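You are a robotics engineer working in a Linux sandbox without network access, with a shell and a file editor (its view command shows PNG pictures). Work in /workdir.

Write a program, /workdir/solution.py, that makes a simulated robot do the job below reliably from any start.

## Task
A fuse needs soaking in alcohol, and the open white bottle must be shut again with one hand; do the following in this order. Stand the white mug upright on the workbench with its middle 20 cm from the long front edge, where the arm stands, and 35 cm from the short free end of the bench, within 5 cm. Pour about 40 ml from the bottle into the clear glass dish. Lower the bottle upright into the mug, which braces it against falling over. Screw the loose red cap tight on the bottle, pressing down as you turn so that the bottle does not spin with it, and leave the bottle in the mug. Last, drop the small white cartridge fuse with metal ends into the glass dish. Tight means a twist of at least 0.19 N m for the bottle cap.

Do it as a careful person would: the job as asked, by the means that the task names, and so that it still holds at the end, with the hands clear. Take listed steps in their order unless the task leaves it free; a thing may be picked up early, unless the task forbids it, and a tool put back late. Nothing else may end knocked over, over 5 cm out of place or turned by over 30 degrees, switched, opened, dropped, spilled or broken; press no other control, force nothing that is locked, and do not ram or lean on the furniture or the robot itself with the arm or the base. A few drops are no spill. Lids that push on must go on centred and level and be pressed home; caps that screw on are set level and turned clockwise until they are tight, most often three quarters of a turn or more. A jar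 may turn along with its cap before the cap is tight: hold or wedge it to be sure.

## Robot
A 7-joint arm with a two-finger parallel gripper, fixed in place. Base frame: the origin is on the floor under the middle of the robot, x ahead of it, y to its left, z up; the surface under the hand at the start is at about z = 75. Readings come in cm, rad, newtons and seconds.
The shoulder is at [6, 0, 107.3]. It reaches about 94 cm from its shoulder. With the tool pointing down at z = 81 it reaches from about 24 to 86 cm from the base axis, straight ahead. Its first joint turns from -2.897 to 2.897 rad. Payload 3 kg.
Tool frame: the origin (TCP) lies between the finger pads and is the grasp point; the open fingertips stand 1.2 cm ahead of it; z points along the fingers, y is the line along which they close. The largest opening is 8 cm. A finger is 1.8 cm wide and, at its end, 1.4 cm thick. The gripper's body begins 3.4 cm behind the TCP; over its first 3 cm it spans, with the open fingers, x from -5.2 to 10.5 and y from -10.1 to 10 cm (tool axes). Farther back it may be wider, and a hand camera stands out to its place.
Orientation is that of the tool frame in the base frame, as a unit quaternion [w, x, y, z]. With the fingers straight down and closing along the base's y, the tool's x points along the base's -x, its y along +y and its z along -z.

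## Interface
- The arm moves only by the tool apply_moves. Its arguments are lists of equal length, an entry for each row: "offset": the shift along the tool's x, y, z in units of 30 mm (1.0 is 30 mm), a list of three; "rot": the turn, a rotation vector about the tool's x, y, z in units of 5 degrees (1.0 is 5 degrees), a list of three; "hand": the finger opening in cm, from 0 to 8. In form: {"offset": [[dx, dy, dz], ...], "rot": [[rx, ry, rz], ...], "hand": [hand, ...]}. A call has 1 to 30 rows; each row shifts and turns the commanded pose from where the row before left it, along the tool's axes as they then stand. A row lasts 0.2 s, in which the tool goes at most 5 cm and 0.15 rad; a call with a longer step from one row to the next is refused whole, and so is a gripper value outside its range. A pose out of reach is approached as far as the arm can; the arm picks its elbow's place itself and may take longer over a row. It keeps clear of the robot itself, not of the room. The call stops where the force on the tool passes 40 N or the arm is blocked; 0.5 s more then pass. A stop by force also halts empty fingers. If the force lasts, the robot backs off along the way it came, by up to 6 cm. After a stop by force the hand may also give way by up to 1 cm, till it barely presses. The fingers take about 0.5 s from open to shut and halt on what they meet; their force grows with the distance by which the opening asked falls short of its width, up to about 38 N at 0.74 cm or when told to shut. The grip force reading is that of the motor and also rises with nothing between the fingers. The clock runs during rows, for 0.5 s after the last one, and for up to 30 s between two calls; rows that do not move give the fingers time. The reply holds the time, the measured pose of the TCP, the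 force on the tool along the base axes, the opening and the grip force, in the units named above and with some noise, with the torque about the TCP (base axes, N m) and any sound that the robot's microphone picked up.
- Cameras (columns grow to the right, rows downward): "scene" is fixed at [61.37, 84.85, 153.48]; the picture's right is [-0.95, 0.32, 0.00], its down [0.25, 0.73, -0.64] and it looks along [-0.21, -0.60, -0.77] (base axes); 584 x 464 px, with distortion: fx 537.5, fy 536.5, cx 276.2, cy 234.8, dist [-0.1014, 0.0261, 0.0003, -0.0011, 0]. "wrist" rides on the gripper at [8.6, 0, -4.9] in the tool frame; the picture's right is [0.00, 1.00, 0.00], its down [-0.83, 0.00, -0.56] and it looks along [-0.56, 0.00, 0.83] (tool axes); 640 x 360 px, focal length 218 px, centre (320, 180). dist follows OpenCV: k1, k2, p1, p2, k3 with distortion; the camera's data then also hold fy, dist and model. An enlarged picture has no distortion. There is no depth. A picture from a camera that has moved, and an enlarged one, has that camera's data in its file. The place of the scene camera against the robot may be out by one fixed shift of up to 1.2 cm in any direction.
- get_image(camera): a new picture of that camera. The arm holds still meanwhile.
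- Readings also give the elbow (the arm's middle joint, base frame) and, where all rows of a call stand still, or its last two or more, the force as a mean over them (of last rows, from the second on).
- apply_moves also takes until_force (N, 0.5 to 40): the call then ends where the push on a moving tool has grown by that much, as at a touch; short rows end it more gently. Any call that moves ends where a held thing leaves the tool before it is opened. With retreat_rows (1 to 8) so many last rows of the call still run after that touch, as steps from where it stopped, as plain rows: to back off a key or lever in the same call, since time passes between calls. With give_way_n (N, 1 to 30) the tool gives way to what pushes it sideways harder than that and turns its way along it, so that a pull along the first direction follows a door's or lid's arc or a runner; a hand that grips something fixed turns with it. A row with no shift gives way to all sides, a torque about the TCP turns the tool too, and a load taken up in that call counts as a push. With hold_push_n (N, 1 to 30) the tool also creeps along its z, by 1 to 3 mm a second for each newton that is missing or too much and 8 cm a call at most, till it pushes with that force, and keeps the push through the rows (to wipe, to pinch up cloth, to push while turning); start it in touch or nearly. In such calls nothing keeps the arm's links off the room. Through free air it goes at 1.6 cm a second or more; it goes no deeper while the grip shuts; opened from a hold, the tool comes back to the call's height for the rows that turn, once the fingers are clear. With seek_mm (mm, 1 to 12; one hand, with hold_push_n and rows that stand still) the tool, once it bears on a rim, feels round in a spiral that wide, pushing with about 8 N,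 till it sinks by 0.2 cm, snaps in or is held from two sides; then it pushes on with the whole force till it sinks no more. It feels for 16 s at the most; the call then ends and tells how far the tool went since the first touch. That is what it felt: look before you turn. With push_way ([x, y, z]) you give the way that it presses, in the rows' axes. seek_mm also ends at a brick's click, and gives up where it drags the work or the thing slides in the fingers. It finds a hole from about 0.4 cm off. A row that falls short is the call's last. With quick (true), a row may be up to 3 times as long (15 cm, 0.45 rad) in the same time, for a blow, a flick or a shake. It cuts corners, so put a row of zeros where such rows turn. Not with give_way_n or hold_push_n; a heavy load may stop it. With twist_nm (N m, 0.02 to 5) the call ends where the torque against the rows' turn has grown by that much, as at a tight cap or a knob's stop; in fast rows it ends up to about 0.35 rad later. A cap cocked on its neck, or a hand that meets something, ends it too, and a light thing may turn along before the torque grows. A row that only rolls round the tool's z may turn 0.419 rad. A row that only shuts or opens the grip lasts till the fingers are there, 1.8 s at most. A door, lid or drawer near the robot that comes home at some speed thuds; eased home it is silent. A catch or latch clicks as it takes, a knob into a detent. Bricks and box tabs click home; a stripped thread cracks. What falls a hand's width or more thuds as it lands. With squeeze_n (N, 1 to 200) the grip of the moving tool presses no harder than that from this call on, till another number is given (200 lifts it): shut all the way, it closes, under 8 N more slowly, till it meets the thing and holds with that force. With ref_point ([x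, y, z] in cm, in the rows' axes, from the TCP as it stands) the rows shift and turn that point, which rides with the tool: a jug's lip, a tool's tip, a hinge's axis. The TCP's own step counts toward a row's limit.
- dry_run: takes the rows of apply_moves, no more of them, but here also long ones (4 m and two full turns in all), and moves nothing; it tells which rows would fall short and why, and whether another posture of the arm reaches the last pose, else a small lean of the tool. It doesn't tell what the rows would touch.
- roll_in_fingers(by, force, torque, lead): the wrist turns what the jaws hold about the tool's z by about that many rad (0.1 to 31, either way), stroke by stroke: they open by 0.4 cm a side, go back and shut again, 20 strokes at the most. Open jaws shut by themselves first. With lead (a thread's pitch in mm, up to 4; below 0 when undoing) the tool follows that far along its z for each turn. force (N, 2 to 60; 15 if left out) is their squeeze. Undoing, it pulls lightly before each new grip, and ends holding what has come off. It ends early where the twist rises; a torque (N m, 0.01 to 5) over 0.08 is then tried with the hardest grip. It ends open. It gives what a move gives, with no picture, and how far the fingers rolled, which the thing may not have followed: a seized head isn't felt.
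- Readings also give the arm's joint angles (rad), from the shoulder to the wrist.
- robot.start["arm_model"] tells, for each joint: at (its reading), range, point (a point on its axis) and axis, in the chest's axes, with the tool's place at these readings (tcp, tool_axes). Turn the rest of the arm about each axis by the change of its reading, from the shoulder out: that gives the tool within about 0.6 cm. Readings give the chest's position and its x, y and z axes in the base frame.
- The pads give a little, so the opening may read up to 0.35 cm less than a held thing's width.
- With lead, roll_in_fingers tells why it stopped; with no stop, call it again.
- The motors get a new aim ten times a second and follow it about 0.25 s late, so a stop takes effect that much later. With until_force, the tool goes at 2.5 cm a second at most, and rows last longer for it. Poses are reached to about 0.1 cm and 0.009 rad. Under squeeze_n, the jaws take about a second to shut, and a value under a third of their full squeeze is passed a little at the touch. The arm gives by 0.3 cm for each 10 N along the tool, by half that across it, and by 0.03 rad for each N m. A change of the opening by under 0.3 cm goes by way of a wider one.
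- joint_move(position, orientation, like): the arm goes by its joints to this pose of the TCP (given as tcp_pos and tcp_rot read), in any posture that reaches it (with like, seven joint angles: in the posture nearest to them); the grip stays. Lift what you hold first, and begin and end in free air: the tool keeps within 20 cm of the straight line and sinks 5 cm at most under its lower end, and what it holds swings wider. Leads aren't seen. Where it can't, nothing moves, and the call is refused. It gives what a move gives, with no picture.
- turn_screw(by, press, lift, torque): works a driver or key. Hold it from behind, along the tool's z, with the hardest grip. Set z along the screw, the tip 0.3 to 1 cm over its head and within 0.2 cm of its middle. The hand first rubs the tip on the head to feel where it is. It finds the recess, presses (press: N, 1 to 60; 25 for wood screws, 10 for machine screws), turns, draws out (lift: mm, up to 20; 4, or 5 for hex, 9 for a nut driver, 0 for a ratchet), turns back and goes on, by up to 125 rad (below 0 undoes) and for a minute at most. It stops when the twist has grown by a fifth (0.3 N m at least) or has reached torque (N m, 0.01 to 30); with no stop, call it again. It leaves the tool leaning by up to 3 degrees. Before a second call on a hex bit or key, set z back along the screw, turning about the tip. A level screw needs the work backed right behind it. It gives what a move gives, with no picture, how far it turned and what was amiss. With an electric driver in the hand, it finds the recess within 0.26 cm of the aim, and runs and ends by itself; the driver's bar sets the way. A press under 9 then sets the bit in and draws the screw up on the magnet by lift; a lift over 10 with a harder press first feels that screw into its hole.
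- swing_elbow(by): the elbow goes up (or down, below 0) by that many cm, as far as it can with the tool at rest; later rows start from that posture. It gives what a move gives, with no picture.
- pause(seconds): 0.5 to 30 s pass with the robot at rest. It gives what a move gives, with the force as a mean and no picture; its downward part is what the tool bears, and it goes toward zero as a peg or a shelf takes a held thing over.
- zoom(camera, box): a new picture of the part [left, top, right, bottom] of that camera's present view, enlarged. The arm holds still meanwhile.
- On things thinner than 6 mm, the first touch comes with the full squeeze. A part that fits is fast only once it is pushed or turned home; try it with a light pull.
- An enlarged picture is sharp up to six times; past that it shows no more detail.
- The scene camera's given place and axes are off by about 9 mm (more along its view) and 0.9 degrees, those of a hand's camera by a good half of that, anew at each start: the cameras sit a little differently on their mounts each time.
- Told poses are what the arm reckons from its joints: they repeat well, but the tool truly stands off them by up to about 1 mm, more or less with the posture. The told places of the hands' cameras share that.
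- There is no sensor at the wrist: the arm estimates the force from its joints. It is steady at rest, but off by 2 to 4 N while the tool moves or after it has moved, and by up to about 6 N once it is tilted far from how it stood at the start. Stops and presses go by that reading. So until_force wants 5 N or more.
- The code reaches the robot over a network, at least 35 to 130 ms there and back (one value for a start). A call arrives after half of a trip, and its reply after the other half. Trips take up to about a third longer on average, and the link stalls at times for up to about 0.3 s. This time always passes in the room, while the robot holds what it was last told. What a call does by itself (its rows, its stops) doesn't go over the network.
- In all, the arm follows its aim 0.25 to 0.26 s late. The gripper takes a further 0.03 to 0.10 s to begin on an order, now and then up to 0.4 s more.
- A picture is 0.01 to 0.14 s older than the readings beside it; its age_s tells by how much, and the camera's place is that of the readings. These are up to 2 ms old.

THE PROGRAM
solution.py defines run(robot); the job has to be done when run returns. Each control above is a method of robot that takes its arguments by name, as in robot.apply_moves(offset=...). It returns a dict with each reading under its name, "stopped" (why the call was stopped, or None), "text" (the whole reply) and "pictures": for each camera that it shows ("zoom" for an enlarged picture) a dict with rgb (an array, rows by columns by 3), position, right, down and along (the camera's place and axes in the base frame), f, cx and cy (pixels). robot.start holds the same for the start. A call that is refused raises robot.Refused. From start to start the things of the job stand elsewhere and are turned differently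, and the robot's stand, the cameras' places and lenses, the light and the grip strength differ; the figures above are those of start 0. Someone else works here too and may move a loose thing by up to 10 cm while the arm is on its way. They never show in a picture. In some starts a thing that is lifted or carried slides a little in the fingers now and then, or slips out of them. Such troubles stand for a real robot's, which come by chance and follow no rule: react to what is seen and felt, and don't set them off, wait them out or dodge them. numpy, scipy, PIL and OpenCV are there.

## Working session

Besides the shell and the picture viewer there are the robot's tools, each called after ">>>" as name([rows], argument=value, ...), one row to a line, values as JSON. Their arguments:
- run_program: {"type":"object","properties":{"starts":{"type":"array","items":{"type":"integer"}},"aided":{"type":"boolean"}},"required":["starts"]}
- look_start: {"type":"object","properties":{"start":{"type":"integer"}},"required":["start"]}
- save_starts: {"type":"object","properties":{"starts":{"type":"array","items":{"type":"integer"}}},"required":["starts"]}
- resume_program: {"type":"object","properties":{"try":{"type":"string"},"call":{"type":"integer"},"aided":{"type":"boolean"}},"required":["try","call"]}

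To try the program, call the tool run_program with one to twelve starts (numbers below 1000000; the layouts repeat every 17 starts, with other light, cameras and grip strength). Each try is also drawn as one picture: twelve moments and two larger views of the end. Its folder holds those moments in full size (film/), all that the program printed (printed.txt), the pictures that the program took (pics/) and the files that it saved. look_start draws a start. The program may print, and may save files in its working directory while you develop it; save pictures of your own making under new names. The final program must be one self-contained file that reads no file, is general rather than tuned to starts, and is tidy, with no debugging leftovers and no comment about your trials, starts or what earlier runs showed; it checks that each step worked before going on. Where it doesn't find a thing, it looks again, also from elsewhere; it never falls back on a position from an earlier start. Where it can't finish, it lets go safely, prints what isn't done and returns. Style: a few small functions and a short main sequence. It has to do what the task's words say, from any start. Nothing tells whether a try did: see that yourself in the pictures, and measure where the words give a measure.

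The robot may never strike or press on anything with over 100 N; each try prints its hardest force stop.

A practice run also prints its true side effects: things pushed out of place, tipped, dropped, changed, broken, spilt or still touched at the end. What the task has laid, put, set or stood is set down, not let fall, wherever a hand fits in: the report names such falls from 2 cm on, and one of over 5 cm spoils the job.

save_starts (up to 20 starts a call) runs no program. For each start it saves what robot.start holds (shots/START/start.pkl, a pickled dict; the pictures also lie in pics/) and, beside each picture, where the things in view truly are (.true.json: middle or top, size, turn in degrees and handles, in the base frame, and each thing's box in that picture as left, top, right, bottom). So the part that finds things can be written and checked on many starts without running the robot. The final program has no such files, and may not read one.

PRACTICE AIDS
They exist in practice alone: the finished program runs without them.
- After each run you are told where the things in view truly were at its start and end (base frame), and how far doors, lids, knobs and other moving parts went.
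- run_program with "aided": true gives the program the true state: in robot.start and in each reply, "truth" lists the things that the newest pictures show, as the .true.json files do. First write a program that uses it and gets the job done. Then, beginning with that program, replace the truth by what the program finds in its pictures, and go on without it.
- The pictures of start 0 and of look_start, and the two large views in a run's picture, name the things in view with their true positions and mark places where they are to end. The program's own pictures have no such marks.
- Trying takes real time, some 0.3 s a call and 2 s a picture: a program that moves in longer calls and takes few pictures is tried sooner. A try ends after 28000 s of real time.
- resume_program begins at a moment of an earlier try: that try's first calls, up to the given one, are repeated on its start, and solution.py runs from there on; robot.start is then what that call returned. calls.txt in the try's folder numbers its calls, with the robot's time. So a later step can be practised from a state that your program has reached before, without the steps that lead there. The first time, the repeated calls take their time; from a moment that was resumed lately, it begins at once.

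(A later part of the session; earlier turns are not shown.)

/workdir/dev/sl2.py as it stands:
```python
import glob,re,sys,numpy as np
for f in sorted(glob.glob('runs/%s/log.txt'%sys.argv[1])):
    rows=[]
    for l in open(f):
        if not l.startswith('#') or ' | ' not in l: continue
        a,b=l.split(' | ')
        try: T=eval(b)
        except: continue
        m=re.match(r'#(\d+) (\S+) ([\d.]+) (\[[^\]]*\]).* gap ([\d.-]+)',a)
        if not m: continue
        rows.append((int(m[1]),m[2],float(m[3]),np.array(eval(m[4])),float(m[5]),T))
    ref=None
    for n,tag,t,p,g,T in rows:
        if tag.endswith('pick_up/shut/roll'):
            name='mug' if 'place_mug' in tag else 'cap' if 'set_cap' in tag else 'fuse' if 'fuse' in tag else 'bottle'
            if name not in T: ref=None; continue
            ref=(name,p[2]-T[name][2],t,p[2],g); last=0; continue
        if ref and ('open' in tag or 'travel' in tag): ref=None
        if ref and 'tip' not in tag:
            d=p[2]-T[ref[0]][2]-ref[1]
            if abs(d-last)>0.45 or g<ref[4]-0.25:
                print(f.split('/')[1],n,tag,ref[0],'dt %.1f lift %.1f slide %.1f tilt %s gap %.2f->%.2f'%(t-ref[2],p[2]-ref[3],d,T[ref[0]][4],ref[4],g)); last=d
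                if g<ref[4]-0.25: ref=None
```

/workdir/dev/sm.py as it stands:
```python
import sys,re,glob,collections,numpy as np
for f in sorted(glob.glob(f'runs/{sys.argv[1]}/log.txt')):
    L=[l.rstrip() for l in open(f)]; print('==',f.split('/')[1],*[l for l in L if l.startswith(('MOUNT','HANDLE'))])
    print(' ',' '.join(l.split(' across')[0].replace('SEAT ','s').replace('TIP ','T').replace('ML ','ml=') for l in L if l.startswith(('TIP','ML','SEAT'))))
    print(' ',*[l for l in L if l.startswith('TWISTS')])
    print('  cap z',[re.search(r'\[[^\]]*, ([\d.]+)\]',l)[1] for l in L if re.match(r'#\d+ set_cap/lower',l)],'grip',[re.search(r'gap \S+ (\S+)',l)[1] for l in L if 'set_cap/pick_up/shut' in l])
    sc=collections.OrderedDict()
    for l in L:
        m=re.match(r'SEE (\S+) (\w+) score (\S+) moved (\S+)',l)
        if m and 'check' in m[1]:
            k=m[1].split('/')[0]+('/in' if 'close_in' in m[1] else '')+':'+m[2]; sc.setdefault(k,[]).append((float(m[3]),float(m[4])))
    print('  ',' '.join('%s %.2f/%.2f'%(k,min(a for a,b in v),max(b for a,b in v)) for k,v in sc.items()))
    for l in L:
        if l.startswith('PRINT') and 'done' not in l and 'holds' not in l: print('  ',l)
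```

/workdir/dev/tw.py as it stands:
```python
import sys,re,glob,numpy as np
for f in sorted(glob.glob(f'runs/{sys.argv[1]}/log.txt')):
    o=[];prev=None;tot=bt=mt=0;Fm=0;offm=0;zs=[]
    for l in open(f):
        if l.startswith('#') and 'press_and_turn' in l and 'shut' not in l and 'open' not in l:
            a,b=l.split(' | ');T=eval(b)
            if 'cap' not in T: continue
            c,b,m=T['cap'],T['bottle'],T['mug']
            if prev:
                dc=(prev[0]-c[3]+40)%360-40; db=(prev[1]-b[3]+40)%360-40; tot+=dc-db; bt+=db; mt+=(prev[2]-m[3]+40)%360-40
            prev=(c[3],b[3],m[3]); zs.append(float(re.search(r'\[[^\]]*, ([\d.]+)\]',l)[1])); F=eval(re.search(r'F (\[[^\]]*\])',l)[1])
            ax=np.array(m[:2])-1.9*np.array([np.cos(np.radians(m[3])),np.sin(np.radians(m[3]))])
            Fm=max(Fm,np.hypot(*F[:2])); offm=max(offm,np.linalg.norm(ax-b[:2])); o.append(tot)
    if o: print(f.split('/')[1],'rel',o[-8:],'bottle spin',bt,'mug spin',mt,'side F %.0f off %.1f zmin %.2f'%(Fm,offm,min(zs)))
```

```bash
cd /workdir; cp solution.py dev/sol_025.py; python3 dev/sm.py '025*' | grep -v '^   place_mug:\|TWISTS' | sed -E 's/ sb0.[0-3]//g; s/MOUNT.*s HANDLE/H/' | cut -c1-250; python3 dev/tw.py '025*'; python3 dev/sl2.py '025*'
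```

```text
== 025_start41 H 284 -79.0
  sm0.2 sm0.0 sb0.4 sb0.4 ml=0.0 T73.0 T=73.0 ml=0.0 T78.0 T=78.0 ml=8.8 T82.2 T=81.9 ml=29.2 T83.9 T=83.8 ml=39.8 sb0.4 sb0.4 sb0.5 sb0.4
  cap z ['88.05'] grip ['29.3']
   PRINT pour: the bottle slipped out of the fingers
   PRINT lower_bottle: the bottle slipped out of the fingers
   PRINT lower_bottle: the bottle slipped out of the fingers
== 025_start47 H 108 106.0
  sm0.3 sm0.4 ml=0.0 T73.0 T=72.6 ml=0.0 T77.6 T=77.2 ml=7.1 T81.7 T=81.7 ml=30.0 T83.6 T=83.6 ml=38.9 sb0.5 sb0.5
  cap z ['88.06'] grip ['24.1']
== 025_start51 H 304 -56.0
  sm0.3 sm0.0 ml=0.0 T73.0 T=72.8 ml=0.0 T77.8 T=78.0 ml=10.6 T81.9 T=81.6 ml=30.0 T83.4 T=83.5 ml=41.5 sb0.4
  cap z ['88.07'] grip ['30.7']
== 025_start53 H 284 -73.0
  sm0.3 sm0.1 sb2.6 sb2.6 ml=0.0 T73.0 T=72.7 ml=0.0 T77.7 T=77.6 ml=0.0 T82.6 T=82.2 ml=0.0 sb0.8 ml=0.0 T73.0 T=72.8 ml=0.0 T77.8 T=77.6 ml=9.7 T81.7 T=81.5 ml=30.0 T83.4 T=83.3 ml=39.8 sb0.4
  cap z ['88.42'] grip ['29.2']
   PRINT pour: the bottle slid in the fingers
   PRINT pour: the bottle slid in the fingers
   PRINT pour: the bottle slid in the fingers
== 025_start54 H 316 -44.0
  sm0.3 sm0.4 ml=0.0 T73.0 T=72.7 ml=0.0 T77.7 T=77.8 ml=11.5 T81.5 T=81.1 ml=28.3 T83.2 T=83.1 ml=36.2 T84.1 T=84.1 ml=38.9 sb0.5
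  cap z ['88.33'] grip ['33.1']
== 025_start55 H 328 -37.0
  sm0.3 sm0.1 ml=0.0 T73.0 T=72.9 ml=0.0 T77.9 T=77.5 ml=7.1 T82.1 T=81.7 ml=28.3 T83.8 T=83.9 ml=45.1 sb0.5
  cap z ['88.08'] grip ['45.2']
== 025_start57 H 96 93.0 HANDLE 88 90.0
  sm0.3 sm0.0 ml=0.0 T73.0 T=72.9 ml=0.0 T77.9 T=77.7 ml=7.1 T82.2 T=82.2 ml=31.8 T83.7 T=83.5 ml=38.9 sb0.5
  cap z ['88.37'] grip ['26.0']
   PRINT place_mug: the mug has been moved
== 025_start60 H 128 131.0
  sm0.3 sm0.7 ml=0.0 T73.0 T=72.7 ml=0.0 sb0.4 T77.7 sb0.4 T=77.7 ml=17.7 sb0.4 T80.3 sb0.6 T=80.1 ml=17.7 sb0.6 T82.7 sb1.1 T=82.6 ml=16.8 sb1.1 ml=17.7 T76.3 T=76.5 ml=17.7 T79.1 T=78.9 ml=19.4 T81.2 T=81.4 ml=33.6 T82.5 T=82.7 ml=44.2 sb1.0
  cap z ['88.94', '88.86', '88.11'] grip ['37.8']
   PRINT pour: the bottle slid in the fingers
   PRINT pour: the bottle slipped out of the fingers
== 025_start61 H 16 20.0
  sm0.2 sm0.1 ml=0.0 T73.0 T=73.1 ml=0.0 T78.1 T=77.8 ml=8.0 T82.2 T=82.2 ml=32.7 T83.5 T=83.5 ml=42.4 sb0.4
  cap z ['88.06'] grip ['33.0']
== 025_start63 H 316 -47.0
  sm0.3 sm0.8 sb0.4 sb0.4 sb0.4 ml=0.0 sb0.4 T73.0 T=72.7 ml=0.0 sb0.4 T77.7 T=77.5 ml=8.8 sb0.4 T81.7 T=81.8 ml=32.7 T83.1 T=82.9 ml=41.5 sb0.6
  cap z ['88.04'] grip ['43.9']
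   PRINT pour: the bottle slipped out of the fingers
025_start41 rel [197.0, 254.0, 257.0, 259.0, 261.0, 261.0, 261.0, 261.0] bottle spin 27.0 mug spin 2.0 side F 4 off 0.5 zmin 87.47
025_start47 rel [198.0, 254.0, 258.0, 259.0, 260.0, 261.0, 261.0, 261.0] bottle spin 28.0 mug spin 2.0 side F 3 off 0.3 zmin 87.51
025_start51 rel [198.0, 254.0, 256.0, 257.0, 259.0, 260.0, 260.0, 260.0] bottle spin 22.0 mug spin 1.0 side F 3 off 0.3 zmin 87.54
025_start53 rel [197.0, 253.0, 256.0, 257.0, 259.0, 260.0, 261.0, 260.0] bottle spin 27.0 mug spin 2.0 side F 4 off 0.3 zmin 87.51
025_start54 rel [197.0, 254.0, 257.0, 260.0, 261.0, 262.0, 261.0, 262.0] bottle spin 27.0 mug spin 1.0 side F 3 off 0.4 zmin 87.63
025_start55 rel [198.0, 254.0, 257.0, 260.0, 261.0, 262.0, 262.0, 261.0] bottle spin 27.0 mug spin 2.0 side F 5 off 0.5 zmin 87.59
025_start57 rel [197.0, 253.0, 256.0, 258.0, 260.0, 260.0, 260.0, 261.0] bottle spin 27.0 mug spin 1.0 side F 2 off 0.2 zmin 87.53
025_start60 rel [199.0, 256.0, 259.0, 261.0, 261.0, 263.0, 262.0, 262.0] bottle spin 26.0 mug spin 2.0 side F 6 off 0.4 zmin 87.70
025_start61 rel [197.0, 253.0, 256.0, 259.0, 261.0, 262.0, 263.0, 263.0] bottle spin 25.0 mug spin 1.0 side F 5 off 0.2 zmin 87.54
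025_start63 rel [195.0, 252.0, 255.0, 257.0, 258.0, 260.0, 261.0, 260.0] bottle spin 28.0 mug spin 1.0 side F 4 off 0.5 zmin 87.64
025_start41 64 pour/take_from_side/carry/move bottle dt 2.0 lift 2.5 slide 2.5 tilt 0 gap 2.56->0.00
025_start41 146 pour/let_go/carry/move bottle dt 93.4 lift 2.6 slide 0.6 tilt 1 gap 5.51->5.44
025_start41 169 lower_bottle/carry/move bottle dt 1.9 lift 2.5 slide 2.5 tilt 0 gap 2.59->1.62
025_start41 193 lower_bottle/carry/move bottle dt 4.7 lift 2.4 slide 2.4 tilt 0 gap 2.59->0.00
025_start53 62 pour/carry/move bottle dt 2.1 lift 2.6 slide 2.6 tilt 0 gap 5.45->5.45
025_start53 85 pour/carry/move bottle dt 2.0 lift 2.6 slide 2.6 tilt 0 gap 5.45->5.53
025_start53 139 let_go/carry/move bottle dt 69.2 lift 2.5 slide 0.5 tilt 9 gap 5.45->5.43
025_start54 39 place_mug/put_down/lower mug dt 12.8 lift 0.6 slide 0.6 tilt 1 gap 0.44->0.40
025_start60 47 place_mug/carry/move mug dt 2.3 lift 6.4 slide 0.9 tilt 2 gap 0.54->0.50
025_start60 112 let_go/carry/move bottle dt 92.9 lift 7.5 slide 1.1 tilt 7 gap 5.48->5.42
025_start60 137 pour/carry/move bottle dt 3.5 lift 6.5 slide 6.5 tilt 0 gap 5.50->2.50
025_start60 225 lower_bottle/carry/move bottle dt 5.3 lift 2.5 slide 0.6 tilt 0 gap 2.54->2.52
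025_start63 36 place_mug/carry/move mug dt 3.9 lift 14.4 slide 0.9 tilt 3 gap 0.46->0.42
025_start63 63 pour/take_from_side/carry/move bottle dt 3.0 lift 8.0 slide 8.0 tilt 0 gap 2.58->0.00
025_start63 86 pour/take_from_side/carry/move bottle dt 6.7 lift 11.5 slide 0.6 tilt 0 gap 2.55->2.51
025_start63 143 pour/let_go/carry/move bottle dt 92.7 lift 3.7 slide 1.0 tilt 1 gap 5.55->5.43
```

```bash
cd /workdir/dev; cat build.sh; wc -l p1_see.py p2_do.py wrap.py; cat p1_see.py
```

```text
cd /workdir/dev; cat p1_see.py p2_do.py > final.py; if [ "$1" = dev ]; then cat final.py wrap.py > ../solution.py; else cp final.py ../solution.py; fi; python3 -c "import final"; wc -l ../solution.py
  296 p1_see.py
  565 p2_do.py
   51 wrap.py
  912 total
"""Soaks a fuse in alcohol and shuts the bottle again, guided by the wrist camera.

Lengths are in cm and angles in rad. Heights count from the bench top.
"""
import contextlib
import itertools

import cv2
import numpy as np
from scipy.optimize import least_squares
from scipy.spatial.transform import Rotation

BENCH = 75.0
UP = np.array([0.0, 0.0, 1.0])
RADIUS = {'mug': 3.9, 'bottle': 2.8, 'dish': 4.2, 'cap': 1.65, 'fuse': 1.6}
HEIGHT = {'mug': 9.5, 'bottle': 11.8, 'dish': 3.3, 'cap': 1.5, 'fuse': 0.6}
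MUG_FLOOR, DISH_FLOOR, DISH_BORE = 0.7, 0.4, 3.75
SIDE_HEIGHT, SIDE_LEAN = 6.2, np.radians(62)  # the grip round the bottle's body
ML_PER_RAD = 315                              # what the bottle gives for further tilt, once it runs
SAG_PER_N = 0.013                             # how far the tool strays outward as it presses down
CAP_GRIP, CAP_ON = 1.45, 11.6                 # the TCP over the cap's foot; that foot on the bottle in the mug


class Setback(Exception):
    """Something went wrong that another attempt may mend."""


def unit(angle):
    return np.stack([np.cos(angle), np.sin(angle), np.zeros_like(angle)], -1)


def bearing(vector):
    return np.arctan2(vector[1], vector[0])


def wrap(angle):
    return (angle + np.pi) % (2 * np.pi) - np.pi


def at(point, height):
    return np.array([point[0], point[1], BENCH + height])


def apart(a, b):
    return np.linalg.norm((a - b)[..., :2], axis=-1)


def ramp(value, low, high):
    return np.clip((value - low) / (high - low), 0, 1)


# ---------------------------------------------------------------- pictures

class View:
    """A wrist picture; mount is the shift and turn by which its camera is off its told place."""

    def __init__(self, picture, mount):
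        axes = np.array([picture['right'], picture['down'], picture['along']]).T
        self.eye = picture['position'] + axes @ mount[:3]
        self.axes = axes @ Rotation.from_rotvec(mount[3:], degrees=True).as_matrix()
        self.rgb, self.focal = picture['rgb'], picture['f']
        self.middle = np.array([picture['cx'], picture['cy']]) - 0.5

    def pixels(self, points):
        local = (points - self.eye) @ self.axes
        return self.middle + self.focal * local[..., :2] / np.maximum(local[..., 2:], 0.01)

    def shows(self, points):
        """Whether the points lie in the part of the picture above the fingers."""
        pixels = self.pixels(points)
        return ((pixels > 2) & (pixels < (self.rgb.shape[1] - 3, 225))).all(-1)

    def on_bench(self, pixels):
        rays = np.c_[(pixels - self.middle) / self.focal, np.ones(len(pixels))] @ self.axes.T
        return self.eye + rays * (BENCH - self.eye[2]) / rays[:, 2:]


class Patch:
    """What a view shows at a grid of points: log brightness, blueness and redness."""

    def __init__(self, view, points):
        pixels = np.clip(view.pixels(points), -9, 9999).astype(np.float32)
        inside = (pixels > 1) & (pixels < np.array(view.rgb.shape[1::-1]) - 2)
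        self.seen = inside.all(-1).astype(np.float32)
        self.step = apart(points[0, 0], points[0, 1])
        self.log = np.log(20 + cv2.remap(view.rgb.astype(np.float32), pixels, None, cv2.INTER_LINEAR,
                                         borderMode=cv2.BORDER_REPLICATE))
        self.light = self.log.mean(-1)
        self.blue = self.log[..., 2] - self.log[..., 0]
        self.red = self.log[..., 0] - self.log[..., 1]

    def ring(self, inner, outer):
        span = int(outer / self.step) + 2
        y, x = np.mgrid[-span:span + 1, -span:span + 1] * self.step
        weight = ramp(np.minimum(np.hypot(x, y) - inner, outer - np.hypot(x, y)), -self.step, 0)
        return weight / weight.sum(), np.arctan2(y, x)

    def gather(self, values, kernel):
        return cv2.filter2D((values * self.seen).astype(np.float32), -1, kernel)

    def mean(self, values, inner, outer):
        """The mean of the values over a ring about each point."""
        weight, _ = self.ring(inner, outer)
        return self.gather(values, weight) / np.maximum(self.gather(1, weight), 0.3)

    def roundness(self, inner, outer, faint=0.03):
        """How far, up to 1, the edges in a ring about each point run round that point."""
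        dy, dx = np.gradient(cv2.GaussianBlur(self.log, None, 0.7), axis=(0, 1))
        xx, yy, xy = (dx * dx).mean(-1), (dy * dy).mean(-1), (dx * dy).mean(-1)
        strength = xx + yy + faint ** 2
        weight, angle = self.ring(inner, outer)
        agreement = (self.gather((xx - yy) / strength, weight * np.cos(2 * angle))
                     + self.gather(2 * xy / strength, weight * np.sin(2 * angle)))
        return agreement / np.maximum(self.gather(1, weight), 0.7)


def grid(centre, half, step):
    ticks = np.arange(-int(half / step), int(half / step) + 1) * step
    return centre + np.stack([*np.meshgrid(ticks, ticks), np.zeros((len(ticks),) * 2)], -1)


def mug_look(patch):
    """A grey rim round a darker hollow."""
    hollow = patch.mean(patch.light, 3.65, 3.7) - patch.mean(patch.light, 2, 3.1)
    grey = patch.mean(ramp(patch.blue, -0.24, -0.1), 2.5, 3.7)
    return patch.roundness(3.45, 3.9, 0.02) * ramp(hollow, 0, 0.1) * grey


def bottle_look(patch):
    """A small white rim round a dark mouth."""
    hollow = patch.mean(patch.light, 1.15, 1.15) - patch.mean(patch.light, 0, 0.8)
    white = patch.mean(ramp(patch.blue, -0.24, -0.1) * (patch.light > np.log(80)), 1.15, 1.15)
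    return patch.roundness(1, 1) * ramp(hollow, 0, 0.15) * white


def dish_look(patch):
    """A dark ring, thin and not heavy, with little inside it."""
    thin, heavy = (cv2.morphologyEx(patch.light, cv2.MORPH_BLACKHAT, np.ones((int(half / patch.step) * 2 + 1,) * 2))
                   for half in (0.3, 0.7))
    line = ramp(thin, 0, 0.2)
    return (patch.roundness(3.9, 4.2) * ramp(patch.mean(line, 4, 4.1) - patch.mean(line, 0, 3.4), 0, 0.5)
            * ramp(patch.mean(np.exp(-heavy), 3.6, 4.6), 0.69, 0.77))


def cap_look(patch):
    """A red disc with no red round it."""
    red = ramp(patch.red, 0.35, 0.6)
    return patch.mean(red, 0, 1.65) - 2 * patch.mean(red, 2.8, 3.3)


def bar_scores(patch):
    """For each of 24 directions, how much a light bar of the fuse's size is bluer than all round it."""
    blue, light = (cv2.GaussianBlur(values, None, 0.08 / patch.step) for values in (patch.blue, patch.light))
    for angle in np.arange(24) * np.pi / 24:
        def shifted(values, along, aside):
            x, y, _ = (along * unit(angle) + aside * unit(angle + np.pi / 2)) / patch.step
            return cv2.warpAffine(values, np.float32([[1, 0, -x], [0, 1, -y]]), values.shape[::-1],
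                                  borderMode=cv2.BORDER_REPLICATE)
        across = (np.minimum(shifted(blue, 0, -0.2), shifted(blue, 0, 0.2))
                  - np.maximum(shifted(blue, 0, -0.75), shifted(blue, 0, 0.75)))
        contrast = [shifted(across, along, 0) for along in (-1.2, -0.4, 0.4, 1.2)]
        contrast += [shifted(blue, 1.25 * end, 0) - shifted(blue, 2.2 * end, 0) for end in (-1, 1)]
        least = np.min(contrast, 0)
        white = ramp(light - np.maximum(shifted(light, 0, -0.75), shifted(light, 0, 0.75)), -0.33, -0.12)
        yield np.minimum(least + np.mean(contrast, 0), 6 * least) * white * patch.seen


def fuse_look(patch):
    """A short light bar with nothing red or blue about it."""
    coloured = np.maximum(ramp(patch.blue, 0.25, 0.4), ramp(patch.red, 0.35, 0.5))
    return np.max(list(bar_scores(patch)), 0) * (1 - ramp(patch.mean(coloured, 0, 2.6), 0.03, 0.08))


# The score of each thing, the height where it shows, the grid step and the least score that counts.
LOOKS = {'mug': (mug_look, 9.4, 0.15, 0.55), 'bottle': (bottle_look, 11.8, 0.08, 0.75),
         'dish': (dish_look, 3.2, 0.11, 0.53), 'cap': (cap_look, 1.03, 0.1, 0.65),
         'fuse': (fuse_look, 0.35, 0.1, 0.35)}


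def sightings(view, name, near, reach, lift=0.0, allowed=None):
    """The likeliest places of a thing, best first, each with its score over the least that counts."""
    look, height, step, least = LOOKS[name]
    points = grid(at(near, height + lift), reach + 4.5, step)
    score = look(Patch(view, points)) * (apart(points, near) < reach) / least
    if allowed:
        score *= allowed(points)
    while score.max() > 0:
        around = apart(points, points.reshape(-1, 3)[score.argmax()])
        weight = np.maximum(score - 0.85 * score.max(), 0) * (around < 0.8)
        yield at(np.average(points, (0, 1), np.repeat(weight[..., None], 3, -1)), 0), score.max()
        score[around < 2.5] = 0


def sighting(view, name, near, reach, lift=0.0):
    return next(sightings(view, name, near, reach, lift), (near, 0.0))


def fuse_direction(view, fuse):
    patch = Patch(view, grid(at(fuse, 0.35), 2.6, 0.1))
    return np.argmax([score[23:30, 23:30].max() for score in bar_scores(patch)]) * np.pi / 24


def handle_direction(view, mug):
    """The direction in which a narrow grey arc stands out from the mug."""
    angles = np.radians(np.arange(0, 360, 4))
    arc = np.concatenate([mug + out * unit(angles)[None] + up * UP
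                          for out, up in ((5, 7.8), (5.8, 7.6), (6.6, 7), (7.2, 6), (7.2, 4.8), (6.8, 3.5))])
    middle, left, right = (np.minimum(Patch(view, arc + side * unit(angles + np.pi / 2)).blue, 0)
                           for side in (0, -1.4, 1.4))
    return angles[(middle - np.maximum(left, right) + (middle - np.minimum(left, right)) / 4).sum(0).argmax()]


def millilitres(view, dish):
    """What the dish holds, by the height of the liquid's dark edge on the far wall."""
    angles = bearing(dish - view.eye) + np.linspace(-1, 1, 41)
    heights = np.arange(0.2, 2.8, 0.02)
    wall = Patch(view, dish + DISH_BORE * unit(angles) + heights[:, None, None] * UP).log[..., 0]
    edge = np.median(np.gradient(cv2.GaussianBlur(wall, None, 1.5), axis=0), 1)
    if edge.max() < 0.015:
        return 0.0
    return max(np.pi * DISH_BORE ** 2 * (heights[edge.argmax()] - DISH_FLOOR), 1.0)


def is_wood(patch):
    return (patch.blue < -0.05) & (patch.light > np.log(120))


def wood_marks(view):
    """The places and descriptors of distinct marks in the grain of the bench."""
    points = grid(view.on_bench(view.middle[None] - [0, 50])[0], 45, 0.15)
    patch = Patch(view, points)
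    detail = np.clip(128 + 900 * (patch.light - cv2.GaussianBlur(patch.light, None, 6)), 0, 255)
    mask = cv2.erode(np.uint8(is_wood(patch) & view.shows(points)), np.ones((5, 5)))
    keys, descriptors = cv2.SIFT_create(1500).detectAndCompute(np.uint8(detail), mask)
    return points[0, 0] + 0.15 * np.array([(*key.pt, 0) for key in keys]).reshape(-1, 3), descriptors


def calibrate(pictures):
    """The camera mount under which each mark on the bench falls on one place in all pictures."""
    mount, pairs = np.zeros(6), []
    views = [View(picture, mount) for picture in pictures]
    marks = [(index, *wood_marks(view)) for index, view in enumerate(views)]
    for (i, here, these), (j, there, those) in itertools.combinations([m for m in marks if len(m[1])], 2):
        close = np.uint8(apart(here[:, None], there) < 3.5)
        matches = [(best[0].queryIdx, best[0].trainIdx) for best in cv2.BFMatcher().knnMatch(these, those, 2, close)
                   if len(best) == 2 and best[0].distance < 0.7 * best[1].distance]
        if matches:
            first, second = np.transpose(matches)
            pairs.append((i, views[i].pixels(here[first]), j, views[j].pixels(there[second])))
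    if sum(len(pair[1]) for pair in pairs) < 100:
        raise Setback('too few marks on the bench to set the camera right')

    def misfit(mount):
        views = [View(picture, mount) for picture in pictures]
        return np.concatenate([(views[i].on_bench(a) - views[j].on_bench(b))[:, :2].ravel() for i, a, j, b in pairs])

    for scale in (0.6, 0.2, 0.07):
        mount = least_squares(misfit, mount, loss='cauchy', f_scale=scale).x
    return mount


class Bench:
    """The front edge and the free end of the bench, found where the wood gives way to the floor."""

    def __init__(self, views):
        self.views = views
        rays = BENCH * UP + np.arange(25, 100, 0.25)[:, None, None] * unit(np.radians(np.arange(360)))
        wood, bare = self.cover(rays)
        edge = np.array([rays[row, ray] for ray, row in enumerate(wood.argmax(0)) if row > 12 and bare[row - 12, ray]])
        if len(edge) < 20:
            raise Setback('the front edge of the bench is not in sight')
        lines = [(angle, front) for angle in np.radians(np.arange(0, 360, 0.25))
                 for front in np.percentile(edge @ unit(angle), (25, 50, 75)) if front > 0]
        angle, self.front = max(lines, key=lambda line: np.exp(-(edge @ unit(line[0]) - line[1]) ** 2).sum())
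        self.inward, self.along = unit(angle), unit(angle + np.pi / 2)

    def cover(self, points):
        """Which of the points show wood, and which are in sight and don't."""
        wood = np.any([view.shows(points) & is_wood(Patch(view, points)) for view in self.views], 0)
        return wood, ~wood & np.any([view.shows(points) for view in self.views], 0)

    def point(self, along, depth):
        return BENCH * UP + np.multiply.outer(along, self.along) + np.multiply.outer(self.front + depth, self.inward)

    def depth(self, points):
        return points @ self.inward - self.front

    def free_end(self):
        """How far along the front edge the nearer open end lies."""
        ends = []
        for alongs in (np.arange(0, 130, 0.25), -np.arange(0, 130, 0.25)):
            wood, bare = (cells.mean(0) for cells in self.cover(self.point(*np.meshgrid(alongs, np.arange(2, 16)))))
            ends += [alongs[i] for i in np.flatnonzero(wood > 0.3 * (wood + bare))[-1:] if bare[i:i + 40].sum() > 20]
        if not ends:
            raise Setback('the free end of the bench is not in sight')
        return min(ends, key=abs)
```

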